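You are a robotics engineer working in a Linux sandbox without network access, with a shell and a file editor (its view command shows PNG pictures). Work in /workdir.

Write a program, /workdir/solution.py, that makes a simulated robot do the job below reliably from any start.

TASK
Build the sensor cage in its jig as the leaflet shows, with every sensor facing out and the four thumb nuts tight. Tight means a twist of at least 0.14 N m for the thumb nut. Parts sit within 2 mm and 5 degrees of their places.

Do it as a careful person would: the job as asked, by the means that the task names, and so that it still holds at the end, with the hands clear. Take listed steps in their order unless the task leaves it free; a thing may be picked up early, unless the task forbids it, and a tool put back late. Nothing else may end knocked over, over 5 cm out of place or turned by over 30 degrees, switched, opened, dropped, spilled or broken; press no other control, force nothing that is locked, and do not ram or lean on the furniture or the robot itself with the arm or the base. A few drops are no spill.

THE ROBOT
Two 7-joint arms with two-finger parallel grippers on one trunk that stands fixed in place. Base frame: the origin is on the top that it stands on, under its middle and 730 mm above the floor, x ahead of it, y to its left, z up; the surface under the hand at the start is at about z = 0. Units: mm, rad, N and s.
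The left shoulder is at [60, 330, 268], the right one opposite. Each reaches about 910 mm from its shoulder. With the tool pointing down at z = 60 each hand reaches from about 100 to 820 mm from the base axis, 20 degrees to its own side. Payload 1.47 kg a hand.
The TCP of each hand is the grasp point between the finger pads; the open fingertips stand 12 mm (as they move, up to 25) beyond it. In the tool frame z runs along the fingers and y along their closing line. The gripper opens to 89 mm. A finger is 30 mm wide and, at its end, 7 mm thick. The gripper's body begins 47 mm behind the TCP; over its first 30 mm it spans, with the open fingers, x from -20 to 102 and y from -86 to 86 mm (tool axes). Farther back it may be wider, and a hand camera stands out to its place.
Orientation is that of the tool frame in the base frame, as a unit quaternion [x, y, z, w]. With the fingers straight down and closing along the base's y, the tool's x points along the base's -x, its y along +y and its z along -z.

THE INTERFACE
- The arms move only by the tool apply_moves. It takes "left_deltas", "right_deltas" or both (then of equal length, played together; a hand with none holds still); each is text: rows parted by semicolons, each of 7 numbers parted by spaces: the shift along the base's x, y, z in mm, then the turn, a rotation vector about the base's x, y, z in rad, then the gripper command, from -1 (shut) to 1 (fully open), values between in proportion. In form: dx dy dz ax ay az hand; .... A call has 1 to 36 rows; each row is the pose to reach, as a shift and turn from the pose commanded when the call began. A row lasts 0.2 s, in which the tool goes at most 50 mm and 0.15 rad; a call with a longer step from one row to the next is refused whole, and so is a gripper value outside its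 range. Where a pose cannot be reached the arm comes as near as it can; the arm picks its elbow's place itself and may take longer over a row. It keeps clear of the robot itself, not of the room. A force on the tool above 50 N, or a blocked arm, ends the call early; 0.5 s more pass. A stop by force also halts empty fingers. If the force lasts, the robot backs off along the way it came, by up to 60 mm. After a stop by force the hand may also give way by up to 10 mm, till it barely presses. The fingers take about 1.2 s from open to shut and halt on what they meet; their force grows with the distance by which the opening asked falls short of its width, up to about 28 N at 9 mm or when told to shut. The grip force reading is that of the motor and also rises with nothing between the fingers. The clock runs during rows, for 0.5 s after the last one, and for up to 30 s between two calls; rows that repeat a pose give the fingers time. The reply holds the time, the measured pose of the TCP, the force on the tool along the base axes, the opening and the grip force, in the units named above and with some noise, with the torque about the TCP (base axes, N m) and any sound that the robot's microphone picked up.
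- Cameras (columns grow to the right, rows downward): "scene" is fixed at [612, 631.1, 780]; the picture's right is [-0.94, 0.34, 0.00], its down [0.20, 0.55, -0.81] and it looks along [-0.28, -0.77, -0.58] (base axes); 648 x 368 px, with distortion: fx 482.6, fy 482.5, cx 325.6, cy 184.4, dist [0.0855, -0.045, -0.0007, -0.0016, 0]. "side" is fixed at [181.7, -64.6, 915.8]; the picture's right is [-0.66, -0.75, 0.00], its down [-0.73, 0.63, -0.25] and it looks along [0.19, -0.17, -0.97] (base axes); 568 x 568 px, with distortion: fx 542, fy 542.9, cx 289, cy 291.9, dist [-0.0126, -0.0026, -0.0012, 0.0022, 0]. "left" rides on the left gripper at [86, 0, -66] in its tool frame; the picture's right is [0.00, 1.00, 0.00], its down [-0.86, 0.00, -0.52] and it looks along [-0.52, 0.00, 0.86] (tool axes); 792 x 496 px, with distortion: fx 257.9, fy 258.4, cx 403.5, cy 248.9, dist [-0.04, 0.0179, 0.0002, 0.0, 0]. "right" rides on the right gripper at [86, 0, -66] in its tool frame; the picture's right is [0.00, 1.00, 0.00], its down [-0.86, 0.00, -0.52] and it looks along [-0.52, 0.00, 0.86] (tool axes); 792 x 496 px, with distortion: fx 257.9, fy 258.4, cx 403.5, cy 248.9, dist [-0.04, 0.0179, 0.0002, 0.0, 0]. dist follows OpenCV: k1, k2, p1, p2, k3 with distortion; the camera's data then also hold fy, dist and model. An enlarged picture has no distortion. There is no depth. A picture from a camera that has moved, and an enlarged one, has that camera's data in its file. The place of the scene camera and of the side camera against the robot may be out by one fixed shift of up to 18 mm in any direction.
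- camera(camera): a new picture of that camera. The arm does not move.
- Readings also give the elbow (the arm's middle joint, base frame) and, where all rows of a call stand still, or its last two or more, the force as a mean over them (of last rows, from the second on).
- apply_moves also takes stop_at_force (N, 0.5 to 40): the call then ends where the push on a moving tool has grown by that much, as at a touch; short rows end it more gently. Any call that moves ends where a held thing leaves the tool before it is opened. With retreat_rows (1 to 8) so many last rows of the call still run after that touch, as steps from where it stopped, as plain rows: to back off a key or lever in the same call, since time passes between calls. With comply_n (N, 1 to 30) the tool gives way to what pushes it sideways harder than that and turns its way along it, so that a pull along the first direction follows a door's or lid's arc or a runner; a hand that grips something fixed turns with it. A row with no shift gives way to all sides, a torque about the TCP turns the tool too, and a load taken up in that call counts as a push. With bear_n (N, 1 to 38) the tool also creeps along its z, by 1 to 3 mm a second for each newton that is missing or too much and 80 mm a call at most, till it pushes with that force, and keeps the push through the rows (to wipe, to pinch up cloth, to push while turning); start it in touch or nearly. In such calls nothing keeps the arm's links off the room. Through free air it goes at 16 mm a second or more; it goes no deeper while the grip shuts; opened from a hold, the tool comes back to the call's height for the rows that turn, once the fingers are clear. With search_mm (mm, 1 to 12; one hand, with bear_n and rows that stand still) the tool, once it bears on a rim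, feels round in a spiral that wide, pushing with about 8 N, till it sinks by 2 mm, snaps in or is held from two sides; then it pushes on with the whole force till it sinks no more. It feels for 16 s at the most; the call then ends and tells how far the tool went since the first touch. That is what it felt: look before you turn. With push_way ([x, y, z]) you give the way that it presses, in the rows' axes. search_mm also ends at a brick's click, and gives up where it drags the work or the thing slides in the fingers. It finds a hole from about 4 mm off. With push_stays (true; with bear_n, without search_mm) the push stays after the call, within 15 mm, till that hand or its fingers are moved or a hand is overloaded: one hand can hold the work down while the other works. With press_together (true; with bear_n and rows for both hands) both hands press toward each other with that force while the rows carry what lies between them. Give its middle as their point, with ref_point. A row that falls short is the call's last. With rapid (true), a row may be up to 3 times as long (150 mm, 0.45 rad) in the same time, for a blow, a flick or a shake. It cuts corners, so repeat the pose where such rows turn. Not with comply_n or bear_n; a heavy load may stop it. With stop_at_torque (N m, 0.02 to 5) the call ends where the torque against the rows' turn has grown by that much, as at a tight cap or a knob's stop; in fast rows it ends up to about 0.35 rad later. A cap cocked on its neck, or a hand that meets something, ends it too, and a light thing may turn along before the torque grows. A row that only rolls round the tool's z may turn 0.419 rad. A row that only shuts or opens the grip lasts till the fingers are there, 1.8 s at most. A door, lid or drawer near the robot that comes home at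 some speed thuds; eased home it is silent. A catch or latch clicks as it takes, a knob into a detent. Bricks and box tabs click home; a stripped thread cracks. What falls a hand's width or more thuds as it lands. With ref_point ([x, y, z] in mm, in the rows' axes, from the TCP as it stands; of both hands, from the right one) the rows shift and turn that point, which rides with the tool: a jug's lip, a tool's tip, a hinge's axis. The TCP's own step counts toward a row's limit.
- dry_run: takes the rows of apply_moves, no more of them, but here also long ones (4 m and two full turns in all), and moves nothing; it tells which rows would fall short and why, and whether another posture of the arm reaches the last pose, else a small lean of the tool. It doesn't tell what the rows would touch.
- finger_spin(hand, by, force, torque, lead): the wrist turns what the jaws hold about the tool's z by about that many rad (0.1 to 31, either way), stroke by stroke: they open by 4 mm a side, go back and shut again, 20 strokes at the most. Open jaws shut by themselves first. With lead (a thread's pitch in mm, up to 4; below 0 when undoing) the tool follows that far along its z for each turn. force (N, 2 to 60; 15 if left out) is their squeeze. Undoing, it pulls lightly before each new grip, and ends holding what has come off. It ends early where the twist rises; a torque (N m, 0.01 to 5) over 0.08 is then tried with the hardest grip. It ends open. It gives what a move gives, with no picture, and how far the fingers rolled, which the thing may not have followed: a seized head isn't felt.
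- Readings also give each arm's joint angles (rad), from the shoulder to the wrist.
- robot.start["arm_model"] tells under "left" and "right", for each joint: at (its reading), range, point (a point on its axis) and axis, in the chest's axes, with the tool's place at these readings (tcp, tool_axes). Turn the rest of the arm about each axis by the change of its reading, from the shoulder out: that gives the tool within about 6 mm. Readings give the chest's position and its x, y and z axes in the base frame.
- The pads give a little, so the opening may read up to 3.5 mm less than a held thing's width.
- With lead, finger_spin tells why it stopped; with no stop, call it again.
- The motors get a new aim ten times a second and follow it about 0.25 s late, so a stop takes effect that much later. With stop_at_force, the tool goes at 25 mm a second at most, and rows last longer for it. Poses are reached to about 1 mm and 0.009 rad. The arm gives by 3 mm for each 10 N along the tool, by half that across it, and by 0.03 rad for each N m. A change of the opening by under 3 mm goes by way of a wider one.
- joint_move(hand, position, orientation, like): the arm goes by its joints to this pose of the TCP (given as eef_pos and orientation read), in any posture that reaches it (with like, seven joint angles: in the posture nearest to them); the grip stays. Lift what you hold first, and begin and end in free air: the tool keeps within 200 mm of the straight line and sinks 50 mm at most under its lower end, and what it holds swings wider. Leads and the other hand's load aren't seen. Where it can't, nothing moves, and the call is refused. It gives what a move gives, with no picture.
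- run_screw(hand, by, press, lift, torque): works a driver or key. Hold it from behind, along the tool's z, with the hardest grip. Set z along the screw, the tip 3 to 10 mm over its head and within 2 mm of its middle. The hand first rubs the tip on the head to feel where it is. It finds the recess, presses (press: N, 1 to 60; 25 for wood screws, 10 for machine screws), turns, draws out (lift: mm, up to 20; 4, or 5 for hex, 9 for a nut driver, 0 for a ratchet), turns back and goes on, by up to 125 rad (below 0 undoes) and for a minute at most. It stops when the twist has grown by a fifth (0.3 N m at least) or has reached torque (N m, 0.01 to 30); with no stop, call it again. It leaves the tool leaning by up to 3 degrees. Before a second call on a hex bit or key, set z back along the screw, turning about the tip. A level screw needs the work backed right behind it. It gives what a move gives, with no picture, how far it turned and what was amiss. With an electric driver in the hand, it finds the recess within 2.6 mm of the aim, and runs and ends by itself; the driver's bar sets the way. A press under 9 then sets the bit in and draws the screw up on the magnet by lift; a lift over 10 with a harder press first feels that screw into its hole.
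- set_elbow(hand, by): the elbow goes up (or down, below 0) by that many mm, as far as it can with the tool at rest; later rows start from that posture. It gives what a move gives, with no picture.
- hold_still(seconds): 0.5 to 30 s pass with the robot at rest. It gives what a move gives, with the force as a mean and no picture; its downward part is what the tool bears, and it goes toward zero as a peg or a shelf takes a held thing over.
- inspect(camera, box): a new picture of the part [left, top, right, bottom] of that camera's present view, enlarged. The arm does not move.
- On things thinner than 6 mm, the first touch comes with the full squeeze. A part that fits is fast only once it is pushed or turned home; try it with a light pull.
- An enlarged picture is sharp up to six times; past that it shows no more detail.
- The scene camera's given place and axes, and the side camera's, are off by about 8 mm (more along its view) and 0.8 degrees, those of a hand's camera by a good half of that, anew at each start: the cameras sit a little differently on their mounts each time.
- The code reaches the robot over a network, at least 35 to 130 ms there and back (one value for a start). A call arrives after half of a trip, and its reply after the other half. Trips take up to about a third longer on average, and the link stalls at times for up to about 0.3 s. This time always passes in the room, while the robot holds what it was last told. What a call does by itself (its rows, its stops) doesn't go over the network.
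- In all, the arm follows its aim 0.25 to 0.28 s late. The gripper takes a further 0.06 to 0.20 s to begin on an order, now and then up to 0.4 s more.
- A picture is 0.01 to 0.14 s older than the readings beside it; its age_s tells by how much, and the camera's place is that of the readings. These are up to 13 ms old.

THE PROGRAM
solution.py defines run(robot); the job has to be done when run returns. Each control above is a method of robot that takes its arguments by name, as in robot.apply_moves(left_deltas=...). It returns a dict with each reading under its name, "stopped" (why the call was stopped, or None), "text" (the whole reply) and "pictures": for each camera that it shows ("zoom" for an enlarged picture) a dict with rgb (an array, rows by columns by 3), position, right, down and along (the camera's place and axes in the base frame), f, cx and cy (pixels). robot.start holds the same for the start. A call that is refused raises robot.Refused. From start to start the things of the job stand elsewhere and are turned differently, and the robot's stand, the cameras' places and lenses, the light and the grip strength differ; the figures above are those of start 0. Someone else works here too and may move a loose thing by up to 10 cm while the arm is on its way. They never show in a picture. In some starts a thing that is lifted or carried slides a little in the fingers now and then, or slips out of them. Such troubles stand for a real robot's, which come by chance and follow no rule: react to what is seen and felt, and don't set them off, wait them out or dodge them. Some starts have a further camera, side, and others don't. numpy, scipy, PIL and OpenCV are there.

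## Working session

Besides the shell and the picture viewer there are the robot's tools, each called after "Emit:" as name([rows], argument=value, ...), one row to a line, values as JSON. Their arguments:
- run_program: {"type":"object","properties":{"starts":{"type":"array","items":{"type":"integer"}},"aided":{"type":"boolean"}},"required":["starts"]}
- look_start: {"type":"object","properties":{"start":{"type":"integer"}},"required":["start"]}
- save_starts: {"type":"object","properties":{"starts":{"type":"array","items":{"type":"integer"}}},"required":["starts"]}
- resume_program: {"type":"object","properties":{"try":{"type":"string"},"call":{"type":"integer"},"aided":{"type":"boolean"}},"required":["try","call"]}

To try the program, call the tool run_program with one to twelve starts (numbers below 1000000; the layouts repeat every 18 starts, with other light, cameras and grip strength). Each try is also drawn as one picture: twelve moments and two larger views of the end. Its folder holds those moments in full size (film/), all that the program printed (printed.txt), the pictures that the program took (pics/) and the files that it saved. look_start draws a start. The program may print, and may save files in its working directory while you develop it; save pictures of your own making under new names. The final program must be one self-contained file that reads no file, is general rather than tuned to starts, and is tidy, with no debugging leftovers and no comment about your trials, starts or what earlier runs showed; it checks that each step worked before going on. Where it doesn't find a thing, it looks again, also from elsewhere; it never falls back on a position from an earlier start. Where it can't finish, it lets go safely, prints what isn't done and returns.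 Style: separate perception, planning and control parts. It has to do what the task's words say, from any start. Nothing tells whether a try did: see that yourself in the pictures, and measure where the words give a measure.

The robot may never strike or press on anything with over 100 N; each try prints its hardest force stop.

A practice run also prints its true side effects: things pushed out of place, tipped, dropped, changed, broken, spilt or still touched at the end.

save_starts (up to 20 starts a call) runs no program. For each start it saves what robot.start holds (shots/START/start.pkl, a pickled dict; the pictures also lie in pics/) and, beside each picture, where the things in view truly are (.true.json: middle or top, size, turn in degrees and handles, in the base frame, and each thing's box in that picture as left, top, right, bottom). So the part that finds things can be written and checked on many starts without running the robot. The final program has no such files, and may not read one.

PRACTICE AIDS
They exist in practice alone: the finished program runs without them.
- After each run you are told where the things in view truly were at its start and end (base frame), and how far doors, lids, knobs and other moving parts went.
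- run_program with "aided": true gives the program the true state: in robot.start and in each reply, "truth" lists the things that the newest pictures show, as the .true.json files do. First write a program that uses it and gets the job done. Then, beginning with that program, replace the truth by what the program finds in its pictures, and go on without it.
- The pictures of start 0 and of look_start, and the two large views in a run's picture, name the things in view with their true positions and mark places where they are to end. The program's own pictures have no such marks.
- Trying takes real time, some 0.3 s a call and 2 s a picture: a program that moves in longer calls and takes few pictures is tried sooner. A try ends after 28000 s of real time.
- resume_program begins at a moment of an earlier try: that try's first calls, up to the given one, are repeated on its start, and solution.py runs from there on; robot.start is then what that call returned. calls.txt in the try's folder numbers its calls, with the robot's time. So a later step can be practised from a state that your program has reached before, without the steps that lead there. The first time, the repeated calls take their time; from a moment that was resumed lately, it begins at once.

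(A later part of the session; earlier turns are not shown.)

```bash
cd /workdir/dev; cat src/i_task.py
```

```text
# ======================================================================================
# The job
# ======================================================================================

FEELERS = ((0, 0), (0, 0.6), (0, -0.6), (1, 0), (-1, 0), (0, 1.2), (0, -1.2),   # offsets in a seat's frame
           (0, 1.8), (0, -1.8), (2, 0), (-2, 0), (0, 2.4), (0, -2.4))


class Builder:
    PATIENCE = 16       # steps that may go by without a part being fitted

    def __init__(self, robot):
        self.robot = robot
        self.hand, self.idle_hand = Hand(robot, 'right'), Hand(robot, 'left')
        self.arm = self.hand.arm
        self.eye, self.space = Eye(robot, self.hand), Space(self.arm)
        self.kinds = [Post(), Panel(), Lid(), Nut()]
        self.homes = {kind: [] for kind in self.kinds}      # where the parts were laid out
        self.loose = {kind: [] for kind in self.kinds}      # where they are believed to be, the next one first
        self.lost = {kind: [] for kind in self.kinds}       # where one stood before it slipped, and may again
        self.fitted = {kind: {} for kind in self.kinds}     # by the number of the seat
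        self.tight, self.mistaken = set(), []
        self.jig, self.spots, self.load = None, [], NO_LOAD
        self.doubt = None                                   # a place where things may not be as believed

    # ---------------------------------------------------------------- what is where

    def free_seats(self, kind):
        return {number: seat for number, seat in enumerate(kind.seats(self.jig)) if number not in self.fitted[kind]}

    def stand_ins(self, kind, part):
        """Rough solids for the known parts, other than this one."""
        return [solid for other_kind in self.kinds for other in (*self.loose[other_kind], *self.fitted[other_kind].values())
                if other_kind is not kind or kind.apart(part, other) for solid in placed(other_kind.stand_in, other)]

    def scenery(self, kind, part):
        solids = placed(JIG_STAND_IN, self.jig, HIDES) + self.stand_ins(kind, part)
        return [solid for solid in solids if np.linalg.norm(solid.centre - kind.middle(part)) < 130] + kind.cover(part)

    def is_possible(self, kind, part):
        """Whether a loose part can be there: on the near bench, and neither in the jig's plate nor in a fitted part."""
        middle = kind.middle(part)
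        return (middle[0] - self.jig[0, 3] < 232 and JIG_STAND_IN[0].distance(apply(inverse(self.jig), middle)) > 3
                and all(kind.apart(part, other) for other in self.fitted[kind].values()))

    def planner(self, kind, part):
        """A planner for this part, among all the others."""
        self.space.things = placed(JIG_STAND_IN, self.jig) + self.stand_ins(kind, part)
        return Planner(self.space, kind, self.free_seats(kind), self.spots)

    # ---------------------------------------------------------------- getting about

    def rise(self):
        clear = self.space.over(self.hand.aim, self.load)
        if clear[2, 3] > self.hand.aim[2, 3] + 4 and not self.hand.move(clear):
            raise Trouble('the hand could not rise')

    def travel(self, target, angles):
        self.rise()
        for route in self.space.routes(self.hand.angles, angles, self.load) if angles is not None else ():
            with contextlib.suppress(self.robot.Refused):
                for waypoint in route:
                    self.hand.swing(self.arm.forward(waypoint)[0], waypoint)
                return self.hand.swing(target, angles)
        raise Trouble('the arm found no way there')

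    @contextlib.contextmanager
    def trying(self, tool):
        """Notes a pose of the tool that leads to trouble, so that later plans avoid it."""
        try:
            yield
        except Dropped:
            raise
        except Trouble:
            self.space.failed.append(tool)
            raise

    def release(self, opening):
        self.hand.open(opening)
        self.load = NO_LOAD
        self.hand.move(drawn_back(self.hand.aim, BACK_OFF))

    def get_ready(self):
        """Parks the left hand in front of its own shoulder, and brings the right one over the work."""
        left, right = self.idle_hand, self.hand
        left.move(pose(left.arm.shoulder * (1, 1, 0) + (290, 0, 330))
                  @ upright(0, 0, 0, -left.arm.bearing(left.pose[:3, 3])) @ pose(rotvec=rotvec_of(left.pose)), 45)
        right.open(4)
        angles = np.r_[self.space.visit([tool_at(self.space.hub + 320 * Z, 0)], right.angles)[1][:6], right.angles[6]]
        right.swing(self.arm.forward(angles)[0], angles)

    def stand_clear(self):
        """Lets go of anything held on the first thing below, and takes the hand up and away."""
        if self.hand.held_width is not None:
            self.hand.move(raised(self.hand.aim, -self.hand.aim[2, 3]), 4, stop_at_force=4)
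            self.release(min(self.hand.held_width + 12, Hand.WIDEST))
        next(self.ring(self.space.hub, 300, [0]), None)

    # ---------------------------------------------------------------- looking round

    def ring(self, centre, height, bearings):
        """Takes the hand over a place, with the camera at each bearing from straight out that it can get to."""
        for bearing in sorted(bearings, key=lambda bearing: bearing * np.sign(self.hand.angles[6])):
            target = tool_at((*centre[:2], height), self.arm.bearing(centre) + bearing)
            with contextlib.suppress(Trouble):
                self.travel(target, self.space.visit([target], self.hand.angles)[1])
                yield bearing

    def look_round(self, centre, height=310, bearings=np.arange(-2.5, 2.6, 1.0)):
        views = [self.eye.wide() for _ in self.ring(centre, height, bearings)]
        if len(views) < 2:
            raise Trouble('the hand could not look round')
        return views

    def survey(self, views):
        """The bench round the jig as seen from above."""
        top = TopView(views, self.jig[:2, 3] - (380, 340), self.jig[:2, 3] + (250, 380), 2.0)
        self.spots = free_spots(top, self.jig, self.arm.shoulder)
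        return top

    def measure_jig(self, near):
        """Finds the exact place of the jig and of the camera on its mount. Gives wide views of the bench."""
        eye, self.space.middle = self.eye, near
        views = self.look_round(self.space.hub)
        seen = sight_jig(views, near, 110)
        if len(seen) < 2:
            raise Trouble('the jig was not seen again')
        wide, sightings = zip(*seen)
        jig, eye.mount, _ = calibrate(wide, sightings[0], np.eye(4), (4, 3, 2, 1.5), sightings)
        outline = apply(jig, list(itertools.product((-56, 56), (-56, 56), (SOCKET_FLOOR, BOLT_TOP))))
        close = []
        for height, bearings in ((260, (-1, 1)), (175, (-2, 0, 2))):
            close += [eye.close(outline) for _ in self.ring(self.arm.outward(jig[:3, 3], 240), height, bearings)]
        jig, eye.mount, support = calibrate(close, jig, eye.mount, (2, 1, 0.6, 0.4))
        if support < 0.55:
            raise Trouble('the jig could not be measured')
        self.jig, self.space.middle, self.hand.elbow_limit = jig, jig[:3, 3], jig[1, 3] - ELBOW_ROOM - 10
        for view in views:
            view.mount = eye.mount
        return views

    def take_stock(self):
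        """Finds the jig, from other places if need be, and then the parts round it."""
        hub = self.space.hub
        for shift, height in (((0, 0), 310), ((-30, -60), 270), ((40, 90), 270), ((0, 0), 240)):
            try:
                centre = self.arm.outward(hub + (*shift, 0), 270)
                seen = sight_jig(self.look_round(centre, height, (-2.1, 0, 2.1)), centre, 280)
                if seen:
                    top = self.survey(self.measure_jig(seen[0][1][:3, 3]))
                    break
            except Trouble as trouble:
                print(f'Looking again: {trouble}.')
        else:
            raise Trouble('the jig was not found')
        for kind in self.kinds:
            guesses = [guess for guess in kind.guesses(top) if gap(guess, self.jig) > 70]
            self.homes[kind] = guesses[:len(self.free_seats(kind))]
            self.loose[kind] = list(self.homes[kind])

    def hunt(self, kind, place):
        """Looks round a place for the parts of this kind that are not yet fitted, however they lie."""
        self.hand.move(raised(self.hand.aim, max(0.0, 240 - self.hand.aim[2, 3])))
        self.hand.open(4)
        views = self.look_round(self.space.vantage(place), 240)
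        top, seats = self.survey(views), self.free_seats(kind).values()
        leads = [*kind.leads(top, self.homes[kind]), *((part, STRAY_SLACK) for part in (*self.loose[kind], *seats))]
        scans = [scan(views, kind.shape, guess, slack, kind.cover(guess)) for guess, slack in leads]
        sightings = [(0.5, part) for part in self.loose[kind]] + [(0.48, part) for part in self.lost[kind]]
        for _, part in distinct([found for found in scans if self.is_possible(kind, found[1])], kind)[:12]:
            support, part = kind.refine(views, part, (2, 1.2), self.scenery(kind, part))
            sightings.append((kind.merit(support, part, top), part))
        sightings = [(merit - 0.12 * sum(not kind.apart(part, other) for other in self.mistaken), part) for merit, part in sightings]
        parts = [part for merit, part in distinct(sightings, kind) if merit > 0.35][:len(seats)]
        self.loose[kind] = sorted(parts, key=lambda part: np.linalg.norm(kind.middle(part)[:2] - place[:2]))

    def examine(self, kind, guess):
        """Looks closely from two sides. Gives the part's pose and the views."""
        pickup, views = self.planner(kind, guess).easiest(guess, self.hand.angles), []
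        if pickup.tool is not None:
            for look, angles in self.space.looks(drawn_back(pickup.tool, BACK_OFF), pickup.angles, kind.look_turn):
                with contextlib.suppress(Trouble), self.trying(look):
                    self.travel(look, angles)
                    views.append(self.eye.close(kind.bounds(guess, max(kind.slack) + 4)))
        support, part = kind.locate(views, guess, self.scenery(kind, guess)) if views else (0, None)
        if support < 0.45:
            self.mistaken.append(guess)
            raise Trouble('it is not where it was expected')
        return kind.oriented(views, part), views

    # ---------------------------------------------------------------- picking

    def approach(self, kind, views, pickup):
        """Brings the open fingers round the part, after a last look. Gives the part's pose."""
        hand, pinch, part, scenery = self.hand, pickup.pinch, pickup.part, self.scenery(kind, pickup.part)
        self.travel(self.space.over(drawn_back(pickup.tool, BACK_OFF)), pickup.angles)
        hand.set_opening(pinch.opening)
        hand.reach(drawn_back(pickup.tool, BACK_OFF))
        view = self.eye.close(kind.bounds(part, 6))
        support, seen = kind.refine([view], part, (2.5, 1.2, 0.6), scenery)
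        if support < 0.3:
            raise Trouble('it is no longer there')
        part = straightened(kind.refine([*views, view], part, (2, 1, 0.6), scenery)[1], pinch.point)
        grasp = part @ inverse(pickup.part) @ pickup.tool
        hand.move(drawn_back(grasp, BACK_OFF - 10))
        hand.move(grasp, 4, stop_at_force=6)
        if np.linalg.norm(hand.pose[:3, 3] - grasp[:3, 3]) > 4:
            hand.move(drawn_back(grasp, BACK_OFF))
            raise Trouble('the fingers met something')
        if pinch.floor == 0:
            hand.move(raised(hand.aim, -6), 1, stop_at_force=3)
        return part

    def pick(self, kind, views, pickup):
        """Takes up the part; gives its pose in the tool's frame."""
        hand, pinch = self.hand, pickup.pinch
        part = self.approach(kind, views, pickup)
        try:
            hand.grip(pinch.width)
            hold = squeezed(inverse(hand.pose) @ part, pinch)
            self.load = kind.bounds(hold)
            if not hand.move(raised(hand.aim, 20), 4, stop_at_force=15):
                raise Trouble('it is stuck')
        except Trouble:
            self.release(pinch.opening)
            raise
        self.rise()
        return self.in_hand(kind, hold)

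    def in_hand(self, kind, hold):
        """The part's pose in the tool's frame, corrected if it has moved in the fingers."""
        part = self.hand.pose @ hold
        view = self.eye.close(np.vstack([kind.bounds(part, 10), kind.bounds(raised(part, -kind.slide))]))
        support, seen = kind.in_fingers(view, hold)
        if support > 0.5 and np.linalg.norm(kind.bounds(seen) - kind.bounds(hold), axis=1).max() > 1.5:
            hold = seen
        self.load = kind.bounds(hold)
        return hold

    # ---------------------------------------------------------------- placing

    def set_down(self, kind, hold, part):
        goal = part @ inverse(self.in_hand(kind, hold))
        self.hand.move(raised(goal, 15), 10, stop_at_force=4)
        self.hand.move(raised(goal, -1), 1.5, stop_at_force=4)

    def enter(self, kind, seat, hold):
        """Feels round for the way into the seat. Gives the goal of the tool as corrected by that, or None."""
        hand, goal = self.hand, seat @ inverse(hold)
        hand.move(raised(goal, self.hand.aim[2, 3] - goal[2, 3]))
        hand.reach(raised(goal, kind.entry + 6))
        for offset in FEELERS:
            aim = pose(seat[:3, :2] @ offset) @ goal
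            hand.move(raised(aim, kind.entry + 4), 3)
            hand.move(raised(aim, kind.entry - 6), 0.7, stop_at_force=5)
            if hand.pose[2, 3] - goal[2, 3] < kind.entry - kind.way_in:
                return aim
        return None

    def push_home(self, kind, goal, delivery):
        """Takes a part that has entered its seat as far as the hand is to take it. Tells whether it got there."""
        hand, short = self.hand, delivery.let_go[2, 3] - delivery.part[2, 3]
        if isinstance(kind, Nut):
            hand.follow([wound(hand.aim, delivery.part, angle) for angle in np.linspace(0, FIRST_TURN, 7)])
            return True
        if short > 1:
            return hand.move(raised(goal, short), 4, stop_at_force=12)
        if kind.entry < 20 or hand.move(raised(goal, 8), 4, stop_at_force=12):
            hand.move(raised(goal, -4), 1, stop_at_force=10)
        return hand.pose[2, 3] - goal[2, 3] < kind.leeway

    def insert(self, kind, hold, delivery):
        for _ in range(2):
            hold = self.in_hand(kind, hold)
            self.rise()
            goal = self.enter(kind, delivery.part, hold)
            if goal is not None and self.push_home(kind, goal, delivery):
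                return
            self.rise()
        raise Trouble('it does not go in')

    def deliver(self, kind, planner, hold, pinch):
        """Takes the part to a seat or sets it aside; gives its pose there."""
        delivery = planner.delivery(self.hand.pose @ hold, self.hand.pose, pinch, self.hand.angles)
        if delivery.part is None:
            raise Trouble('there is nowhere to take it')
        goal = delivery.let_go @ inverse(hold)
        with self.trying(goal):
            self.travel(self.space.over(goal, self.load), delivery.angles)
            if delivery.seat is None:
                self.set_down(kind, hold, delivery.let_go)
            else:
                self.insert(kind, hold, delivery)
        return delivery.part

    def carry(self, kind, part, views):
        """Takes a part on towards its seat, or back if that fails. Gives its new pose."""
        planner = self.planner(kind, part)
        pickup = planner.plan(straightened(part, kind.shape.middle), self.hand.angles)[1]
        if pickup is None:
            self.mistaken.append(part)
            raise Trouble('there is no way to carry it')
        with self.trying(pickup.tool):
            hold = self.pick(kind, views, pickup)
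        try:
            part = self.deliver(kind, planner, hold, pickup.pinch)
        except Dropped:
            raise
        except Trouble as trouble:
            print(f'Putting the {kind.name} back: {trouble}.')
            self.travel(self.space.over(pickup.tool, self.load), pickup.angles)
            self.set_down(kind, hold, pickup.part)
        self.release(pickup.pinch.opening)
        return part

    def tighten(self, kind, seat, way, views):
        """Runs a nut that is `way` mm over its seat down the bolt till the twist is reached."""
        pickup = self.planner(kind, seat).twist(raised(seat, way), self.hand.angles)
        if pickup.tool is None:
            raise Trouble('there is no room to turn it')
        with self.trying(pickup.tool):
            self.approach(kind, views, pickup)
            tight = self.hand.screw(max(way, 0.0))
            self.release(pickup.pinch.opening)
            if not tight:
                raise Trouble('it does not come tight')

    # ---------------------------------------------------------------- step by step

    def step(self, kind):
        """Looks at the next part: notes it as fitted if it is, and takes it further if not."""
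        guess = self.loose[kind].pop(0)
        self.doubt = kind.middle(guess)
        part, views = self.examine(kind, guess)
        seat, place = min(self.free_seats(kind).items(), key=lambda seat: gap(seat[1], part))
        if kind.sits(part, place) and (not isinstance(kind, Nut) or seat in self.tight):
            self.fitted[kind][seat] = part
        elif isinstance(kind, Nut) and kind.sits(part, place, kind.entry + 2):
            self.loose[kind].insert(0, place)
            self.tighten(kind, place, part[2, 3] - place[2, 3], views)
            self.tight.add(seat)
        else:
            self.loose[kind].insert(0, part)
            self.loose[kind][0] = self.carry(kind, part, views)
        self.doubt = None

    def fit_all(self, kind):
        elsewhere = itertools.cycle(apply(self.jig, np.c_[np.vstack([(0, 0), circle(170, sides=5)]), np.zeros(6)]))
        patience = self.PATIENCE
        while self.free_seats(kind):
            if not patience:
                raise Trouble(f'a {kind.name} could not be fitted')
            done = len(self.fitted[kind])
            try:
                if self.doubt is not None or not self.loose[kind]:
                    place, self.doubt = next(elsewhere) if self.doubt is None else self.doubt, None
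                    self.hunt(kind, place)
                else:
                    self.step(kind)
            except Dropped:
                print(f'A {kind.name} slipped out of the fingers.')
                self.load, self.doubt = NO_LOAD, self.hand.pose[:3, 3]
                self.lost[kind] = [self.loose[kind].pop(0)]
            except (Trouble, self.robot.Refused) as trouble:
                print(f'Trouble with a {kind.name}: {trouble}.')
                if self.hand.held_width is not None:
                    self.stand_clear()
            patience = patience - 1 if len(self.fitted[kind]) == done else self.PATIENCE

    def build(self):
        try:
            self.get_ready()
            self.take_stock()
            for kind in self.kinds:
                self.fit_all(kind)
            print('The cage is built and its four thumb nuts are tight.')
        except (Trouble, self.robot.Refused) as trouble:
            counts = ', '.join(f'{len(kind.seats(np.eye(4))) - len(self.fitted[kind])} x {kind.name}' for kind in self.kinds)
            print(f'Not finished: {trouble}. Still to be fitted: {counts}.')
        with contextlib.suppress(Trouble, self.robot.Refused):
            self.stand_clear()


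def run(robot):
    Builder(robot).build()
```

```bash
cd /workdir/dev; cat src/g_planner.py src/f_kinematics.py
```

```text
# ======================================================================================
# Planning: ways of the hand
# ======================================================================================

PALM = Shape(palm_solids(), 12).points
NO_LOAD = np.zeros((0, 3))
WRIST_RADIUS = 80.0
ELBOW_ROOM = 180.0      # how far past the middle of the work the elbow may go, to the arm's own side
STROKE = 1.6            # how far the hand turns in one stroke on a nut
FIRST_TURN = 0.5        # how far it turns a nut to start it on its thread


@functools.lru_cache(None)
def finger_points(opening):
    return Shape(finger_solids(opening, LIGHT), 5).points


def drawn_back(tool, distance):
    return tool @ pose((0, 0, -distance))


def wrist_side(angles):
    """The way the wrist is bent. It is +1 for carrying, as it can only change while the hand is empty."""
    return np.sign(angles[..., 5])


def crowding(clearance, berth):
    """The cost of coming nearer to something than `berth`; infinite at a touch."""
    return np.where(clearance < 0.5, math.inf, 3 * np.clip(1 - clearance / berth, 0, 1) ** 2)


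class Space:
    """Keeps the arm off known things, and its bulk from the room beyond the work."""

    def __init__(self, kinematics):
        self.arm = kinematics
        self.own_body = [cone(*kinematics.shoulder[:2], 0, 330, 62, 62, sides=16), cone(0, 0, 0, 500, 45, 45, sides=12)]
        self.middle = kinematics.shoulder * (1, 1, 0) + (280, 100, 0)
        self.things, self.failed = [], []

    @property
    def hub(self):
        """A place where the wrist has room to turn all round."""
        return self.arm.outward(self.middle, 300)

    def vantage(self, point):
        """A place near the point over which the hand can turn all round."""
        bearing, radius = np.clip(self.arm.bearing(point), -1.2, 1.1), np.linalg.norm((point - self.arm.shoulder)[:2])
        point = self.arm.shoulder * (1, 1, 0) + np.clip(radius, 250, 560) * upright(0, 0, 0, bearing)[:3, 0]
        excess = np.clip((point - self.middle) * (1, -1, 0), 0, None) * (1, -1, 0)
        return self.arm.outward(point - excess * max(0.0, 1 - 130 / (self.beyond(point) + 1e-6)), 250)

    @property
    def top(self):
        return max([BOLT_TOP] + [solid.edges[..., 2].max() for solid in self.things])

    def over(self, tool, load=NO_LOAD):
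        """The pose raised straight up till hand and load clear all things."""
        hand = apply(tool, np.vstack([PALM, finger_points(30)]))[:, 2].min() - 45
        return raised(tool, max(0.0, self.top - apply(tool, load)[:, 2].min(initial=hand + 35) + 35))

    def beyond(self, points):
        """How far the points lie past the middle of the work, ahead and to the arm's own side."""
        return np.linalg.norm(np.clip((points - self.middle) * (1, -1, 0), 0, None), axis=-1)

    def near(self, points, margin):
        centre = points.mean(0)
        reach = np.linalg.norm(points - centre, axis=1).max() + margin
        return [solid for solid in self.things if np.linalg.norm(solid.centre - centre) < reach + solid.radius]

    def risk(self, tool, opening=30):
        """The cost of having the hand at this pose."""
        palm, fingers = apply(tool, PALM), apply(tool, finger_points(opening))
        cost = (max(0, self.beyond(palm).max() - 230) / 50) ** 2 + crowding(palm[:, 2].min() - 8, 25)
        cost += crowding(min(solid.distance(palm).min() for solid in self.own_body), 40) + crowding(fingers[:, 2].min() + 4, 1)
        cost += crowding(min([solid.distance(palm).min() - 3 for solid in self.near(palm, 18)], default=99), 15)
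        cost += crowding(min([solid.distance(fingers).min() for solid in self.near(fingers, 6)], default=99), 6)
        for other in self.failed:
            (x, y, z), distance = np.diag(inverse(other) @ tool)[:3], np.linalg.norm(other[:3, 3] - tool[:3, 3])
            cost += 2 * (3 + x) * y ** 6 * z ** 16 if distance < 20 else 0
        return cost

    def strains(self, tool):
        """The postures for this pose of the tool, and how awkward each is."""
        angles, elbows, wrists = self.arm.postures(tool)
        room = self.arm.room(angles)
        good = (room.min(1) > 0.02) & (angles[:, 4] > -2)
        angles, elbows, wrists, room = angles[good], elbows[good], wrists[good], room[good]
        inside = elbows[:, 1] - self.arm.shoulder[1]
        cost = (((inside - np.clip(inside, min(10, self.middle[1] - self.arm.shoulder[1] - 100), 110)) / 45) ** 2
                + (np.clip(self.middle[1] - ELBOW_ROOM - elbows[:, 1], 0, None) / 8) ** 2
                + 0.7 * angles[:, 2] ** 2 + 0.7 * angles[:, 4] ** 2 + 40 * np.clip(-0.95 - angles[:, 1], 0, None) ** 2
                + 40 * np.sum(np.clip(0.25 - room, 0, None) ** 2, 1) + 3 * np.clip(0.5 - room[:, 6], 0, None)
                + (np.clip(self.beyond(wrists) + WRIST_RADIUS - 260, 0, None) / 30) ** 2
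                + crowding(wrists[:, 2] - WRIST_RADIUS - 10, 40))
        palm = apply(tool, PALM) - self.arm.shoulder
        palm = palm[np.linalg.norm(palm, axis=1) < 160]
        if len(palm):   # the shoulder's housing stands out to one side, along the axis of the second joint
            along = np.outer(palm[:, 1], np.cos(angles[:, 0])) - np.outer(palm[:, 0], np.sin(angles[:, 0]))
            nearest = np.clip(along, 0, 70)
            cost += crowding(np.sqrt((palm ** 2).sum(1)[:, None] - nearest * (2 * along - nearest)).min(0) - 60, 20)
        if len(wrists) and wrists[:, 2].min() < self.top + WRIST_RADIUS + 20:
            for solid in self.things:
                cost += crowding(solid.distance(wrists) - WRIST_RADIUS, 20)
        return angles[cost < 40], cost[cost < 40]

    def visit(self, poses, start, wrist=None):
        """(cost, first joint angles) for going through the poses in one posture, coming from `start`."""
        angles, cost = self.strains(poses[0])
        if wrist is not None:
            cost = np.where(wrist_side(angles) == wrist, cost, math.inf)
        for tool in poses[1:]:
            later, strain = self.strains(tool)
            if not len(later) or not len(angles):
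                return math.inf, None
            jump = np.abs(angles[:, None, :6] - later[:, :6]).max(2)
            jump = np.maximum(jump, np.abs(angles[:, None, 6] - later[:, 6]) / 2.5)
            cost = np.hypot(cost, (strain + jump ** 2 + np.where(jump > 1.1, math.inf, 0)).min(1))
        cost = cost + 0.15 * np.abs(angles[:, 6] - start[6]) + 0.5 * np.abs(angles[:, 4] - start[4])
        return (cost.min(), angles[cost.argmin()]) if cost.min(initial=math.inf) < math.inf else (math.inf, None)

    def is_clear(self, postures, load):
        """Whether the way by the joints keeps as clear of everything as its ends do."""
        body, measures = np.vstack([PALM, finger_points(30)[::5], load]), []
        for start, end in zip(postures, postures[1:]):
            for angles in np.linspace(start, end, 12):
                tool, joints = self.arm.forward(angles)
                points = apply(tool, body)
                measures.append((280 - max(self.beyond(points).max(), self.beyond(joints[5]) + WRIST_RADIUS),
                                 min(solid.distance(points).min() for solid in self.own_body) - 25,
                                 points[:, 2].min() - self.top - 20, joints[3, 1] - self.middle[1] + ELBOW_ROOM + 10))
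        return bool((np.min(measures, 0) > np.minimum(np.minimum(measures[0], measures[-1]), 0) - 5).all())

    def routes(self, start, goal, load):
        """Lists of postures to go through on the way, the shortest first. Detours lead towards the hub."""
        over_hub = tool_at(self.hub + 280 * Z, self.arm.bearing(self.hub))
        hubs = [self.visit([over_hub], np.zeros(7), wrist_side(end))[1] for end in (start, goal)]
        for shares in ((0, 0), (0.4, 0), (0, 0.4), (0.4, 0.4), (1, 0), (0, 1), (1, 1)):
            route = [np.r_[(end + share * (hub - end))[:6], end[6]]
                     for end, hub, share in zip((start, goal), hubs, shares) if share]
            if shares == (1, 1) or (wrist_side(start) == wrist_side(goal) and self.is_clear([start, *route, goal], load)):
                yield route

    def looks(self, tool, start, best_turn):
        """Two (pose, joint angles) with the camera swung to either side of where it is at this pose."""
        chosen = []
        for sign in (-1, 1):
            options = []
            for turn, back in itertools.product((0.1, 0.35, 0.7, 1.1, 1.5, 2.0), (0, 80)):
                look = self.over(drawn_back(tool, back) @ upright(0, 0, 0, sign * turn))
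                cost, angles = self.visit([look], start, 1)
                options.append((cost + self.risk(look) + 2 * (turn - best_turn) ** 2 + back / 80, look, angles))
            chosen.append(min(options, key=first))
        return [(look, angles) for cost, look, angles in chosen if cost < math.inf]


# ======================================================================================
# Planning: where to take hold of a part, and where to take it
# ======================================================================================

class Pickup(NamedTuple):
    cost: float
    part: np.ndarray = None
    tool: np.ndarray = None
    pinch: Pinch = None
    angles: np.ndarray = None


class Delivery(NamedTuple):
    cost: float
    part: np.ndarray = None     # the pose in which the part is to end
    seat: int = None            # the number of its seat, or None if it is only set aside
    let_go: np.ndarray = None   # its pose when the fingers open, from which it settles by its weight
    angles: np.ndarray = None


LEANS = (0.0, 0.3, -0.3, 0.55, -0.55, 0.8, -0.8, -1.05)     # above zero: towards the camera
BACK_OFF = 50.0
REGRASP_COST = 7.0


def grasps(kind, part):
    """Ways to take hold of the part from above, as they would be with nothing else around."""
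    floor = kind.foot(part)
    highest = max(apply(part, pinch.point)[2] for pinch in kind.pinches)
    for pinch in kind.pinches:
        point, closing = apply(part, pinch.point), part[:3, :3] @ pinch.closing
        down = unit(closing * closing[2] - Z)
        if down[2] > -0.35 or point[2] < highest - 30:
            continue
        depth = min(pinch.depth, (point[2] - floor - pinch.floor - abs(closing[2]) * (pinch.opening / 2 + 4)) / -down[2])
        for across, lean in itertools.product((closing, -closing), LEANS if depth > 0 else ()):
            frame = np.vstack([np.c_[np.cross(across, down), across, down, point], (0, 0, 0, 1)])
            sin, cos = abs(math.sin(lean)), math.cos(lean)
            from_corner = min(PAD_WIDTH / 2, depth / (sin + cos)) if lean else PAD_WIDTH / 2
            on_pad = np.array((np.sign(lean) * (PAD_WIDTH / 2 - from_corner), 0,
                               finger_reach(pinch.width) - (depth - from_corner * sin) / cos))
            cost = pinch.cost + 4 * abs(lean) + 6 * abs(closing[2]) + (highest - point[2]) / 6
            yield Pickup(cost, part, frame @ pose(rotvec=(0, -lean, 0)) @ pose(-on_pad), pinch)


def wound(tool, nut, angle):
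    """The pose of the tool after it has turned a nut clockwise."""
    return turn_about(nut[:3, 3], -angle * Z) @ tool


def lean_of(tool):
    return math.acos(np.clip(-tool[2, 2], -1, 1))


def stops_from(rest):
    """How often a part that was set aside like this may be set aside again."""
    return 0 if is_upright(rest) else 1


class Planner:
    """Brings a part to a seat, or first sets it aside in a pose from which that is easier."""

    def __init__(self, space, kind, seats, spots):
        self.space, self.kind = space, kind
        self.seats = [Delivery(0, seating, number) for number, seat in seats.items() for seating in kind.seatings(seat)]
        self.rests = [Delivery(REGRASP_COST + cost, rest) for cost, spot in spots for rest in kind.rests(spot)]
        self.onward_costs = {}

    def pickups(self, part, start):
        """(least cost, pickup) for the pickups that work, roughly the best first."""
        space, own = self.space, placed(self.kind.stand_in, part)
        for grasp in sorted((grasp for twin in self.kind.twins(part) for grasp in grasps(self.kind, twin)), key=first):
            body = apply(grasp.tool, np.vstack([PALM, finger_points(grasp.pinch.opening)]))
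            cost = space.risk(grasp.tool, grasp.pinch.opening) + crowding(min(solid.distance(body).min() for solid in own), 1)
            if cost < math.inf:
                effort, angles = space.visit([space.over(drawn_back(grasp.tool, BACK_OFF)), grasp.tool], start, 1)
                if angles is not None:
                    yield grasp.cost, grasp._replace(cost=grasp.cost + cost + effort, angles=angles)

    def easiest(self, part, start):
        best = Pickup(math.inf)
        for least, pickup in self.pickups(part, start):
            if least > best.cost:
                break
            best = min(best, pickup, key=first)
        return best

    def twist(self, nut, start):
        """The best way to take hold of a nut on its bolt, from straight above and with room for a stroke."""
        best = Pickup(math.inf)
        for grasp in (grasp for twin in self.kind.twins(nut) for grasp in grasps(self.kind, twin) if lean_of(grasp.tool) < 0.01):
            poses = [grasp.tool, wound(grasp.tool, nut, STROKE)]
            cost, angles = self.space.visit([self.space.over(drawn_back(grasp.tool, BACK_OFF)), *poses], start)
            cost += np.mean([self.space.risk(tool, grasp.pinch.opening) for tool in poses])
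            best = min(best, grasp._replace(cost=cost, angles=angles), key=first)
        return best

    def letting_go(self, target, hold, pinch):
        """(cost, pose of the tool) for letting go of a part so that it ends at the target."""
        kind, goal = self.kind, target.part @ inverse(hold)
        if target.seat is None:
            tip = min(lean_of(goal), kind.topple(target.part))
            goal = turn_about(kind.middle(target.part), unit(np.cross(Z, goal[:3, 2])) * tip) @ goal
            goal = raised(goal, kind.foot(target.part) - kind.foot(goal @ hold))
            fall = max(0.0, 2 - apply(goal, finger_points(pinch.opening))[:, 2].min())
            return (tip + fall / 3 if fall < 15 else math.inf), raised(goal, fall)
        if pinch.width == PANEL_WIDTH:
            slide = min(np.arange(5, kind.entry - 20, 4), key=lambda slide: self.space.risk(raised(goal, slide), pinch.opening) + slide / 40)
            return slide / 20, raised(goal, slide)
        return 0.0, goal

    def delivery(self, part, tool, pinch, start, limit=math.inf, stops=2):
        """The best place for a part held like this, if there is one that costs less than the limit."""
        space, best, hold = self.space, Delivery(limit), inverse(tool) @ part
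        options = []
        for target in self.seats + [rest for rest in self.rests if stops_from(rest.part) < stops]:
            if target.cost < limit and lean_of(target.part @ inverse(hold)) < 1.6:
                cost, goal = self.letting_go(target, hold, pinch)
                options.append((target.cost + cost + gap(goal, tool) / 200 + 3 * lean_of(goal), target, goal))
        for cost, target, goal in sorted(options, key=first):
            if cost >= best.cost:
                break
            is_started = target.seat is not None and isinstance(self.kind, Nut)
            poses = [goal, wound(goal, target.part, FIRST_TURN)] if is_started else [goal]
            cost += np.mean([space.risk(tool_pose, pinch.opening) for tool_pose in poses])
            if cost < best.cost:
                effort, angles = space.visit([space.over(goal, self.kind.bounds(hold)), *poses], start, 1)
                cost += effort
                cost += self.onward(target.part, angles) if cost < best.cost and target.seat is None else 0
                if cost < best.cost:
                    best = target._replace(cost=cost, let_go=goal @ hold, angles=angles)
        return best

    def onward(self, rest, start):
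        """What it will cost to go on from a pose in which the part is set aside."""
        key = tuple(np.round(np.r_[self.kind.middle(rest), rest[:3, 2]], 1))
        if key not in self.onward_costs:
            self.onward_costs[key] = self.plan(rest, start, 40, stops_from(rest))[0]
        return self.onward_costs[key]

    def plan(self, part, start, limit=math.inf, stops=2):
        """(cost, pickup) of the best way to go on with this part; the pickup is None if there is none."""
        best = self.plan(part, start, limit, stops - 1) if stops else (limit, None)
        for least, pickup in self.pickups(part, start):
            if least + (REGRASP_COST if stops else 1) > best[0]:
                break
            if pickup.cost + (REGRASP_COST if stops else 1) > best[0]:
                continue
            delivery = self.delivery(pickup.part, pickup.tool, pickup.pinch, pickup.angles, best[0] - pickup.cost, stops)
            if delivery.part is not None:
                best = pickup.cost + delivery.cost, pickup
        return best


# ======================================================================================
# Planning: postures of the arm
# ======================================================================================

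def tool_at(position, side):
    """Fingers down, with the camera towards the bearing `side`."""
    return upright(*position, side) @ pose(rotvec=(math.pi, 0, 0))


def about(axis, angles):
    return Rotation.from_euler(axis, angles[:, None]).as_matrix()


class Kinematics:
    """An arm whose joints, when it stands straight up, turn about z and y by turns."""

    def __init__(self, start, name):
        model = start['arm_model'][name]
        self.rest, self.limits = np.array(model['at']), np.array(model['range'])
        chest = pose(start['chest position'])
        chest[:3, :3] = np.transpose(start['chest axes'])
        self.axes, self.points = unit(np.array(model['axis']) @ chest[:3, :3].T), apply(chest, model['point'])
        self.tool = pose(model['tcp'])
        self.tool[:3, :3] = np.transpose(model['tool_axes'])
        self.tool = chest @ self.tool
        tool, (self.shoulder, _, _, elbow, _, wrist, _) = self.forward(np.zeros(7))
        self.upper_arm, self.forearm, self.hand = elbow - self.shoulder, wrist - elbow, pose(-wrist) @ tool

    def forward(self, angles):
        """The tool's pose, and a point on each joint's axis."""
        T, points = np.eye(4), []
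        for axis, point, turn in zip(self.axes, self.points, angles - self.rest):
            points.append(apply(T, point))
            T = T @ turn_about(point, axis * turn)
        return T @ self.tool, np.array(points)

    def postures(self, target):
        """Joint angles, elbows and wrists for a pose of the tool, in small steps of the last joint."""
        q7 = np.tile(np.linspace(*self.limits[6], 360), 2)
        hand = target[:3, :3] @ self.hand[:3, :3].T @ about('z', -q7)
        wrists = target[:3, 3] - hand @ self.hand[:3, 3]
        reach = np.einsum('nji,nj->ni', hand, wrists - self.shoulder)
        upper, fore = (complex(link[2], link[0]) for link in (self.upper_arm, self.forearm))
        in_hand = reach[:, 2] + 1j * reach[:, 0]
        with np.errstate(invalid='ignore'):
            bend = np.arccos(((reach ** 2).sum(1) - abs(upper) ** 2 - abs(fore) ** 2) / (2 * abs(upper * fore)))
            q4 = np.angle(upper / fore) + bend
            in_forearm = upper * np.exp(-1j * q4) + fore
            q6 = wrap(np.repeat([1, -1], 360) * np.arccos(in_forearm.real / np.abs(in_hand)) - np.angle(in_hand))
            q5 = np.arctan2(-reach[:, 1] / in_forearm.imag, (in_hand * np.exp(1j * q6)).imag / in_forearm.imag)
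        good = np.isfinite(q5)
        if not good.any():
            return np.zeros((0, 7)), np.zeros((0, 3)), np.zeros((0, 3))
        q4, q5, q6, q7 = q4[good], q5[good], q6[good], q7[good]
        R = hand[good] @ about('y', -q6) @ about('z', -q5) @ about('y', -q4)
        sign = -np.sign(R[:, 2, 0])
        q1, q3 = np.arctan2(sign * R[:, 1, 2], sign * R[:, 0, 2]), np.arctan2(sign * R[:, 2, 1], -sign * R[:, 2, 0])
        q2 = sign * np.arccos(np.clip(R[:, 2, 2], -1, 1))
        return np.c_[q1, q2, q3, q4, q5, q6, q7], self.shoulder + R @ self.upper_arm, wrists[good]

    def room(self, angles):
        """How far each joint is from the nearer end of its range."""
        return np.minimum(angles - self.limits[:, 0], self.limits[:, 1] - angles)

    def bearing(self, point):
        return math.atan2(point[1] - self.shoulder[1], point[0] - self.shoulder[0])

    def outward(self, point, radius):
        """The point, pushed away from the column to at least that radius."""
        reach = (point - self.shoulder) * (1, 1, 0)
        return point + reach * max(0.0, radius / np.linalg.norm(reach) - 1)
```

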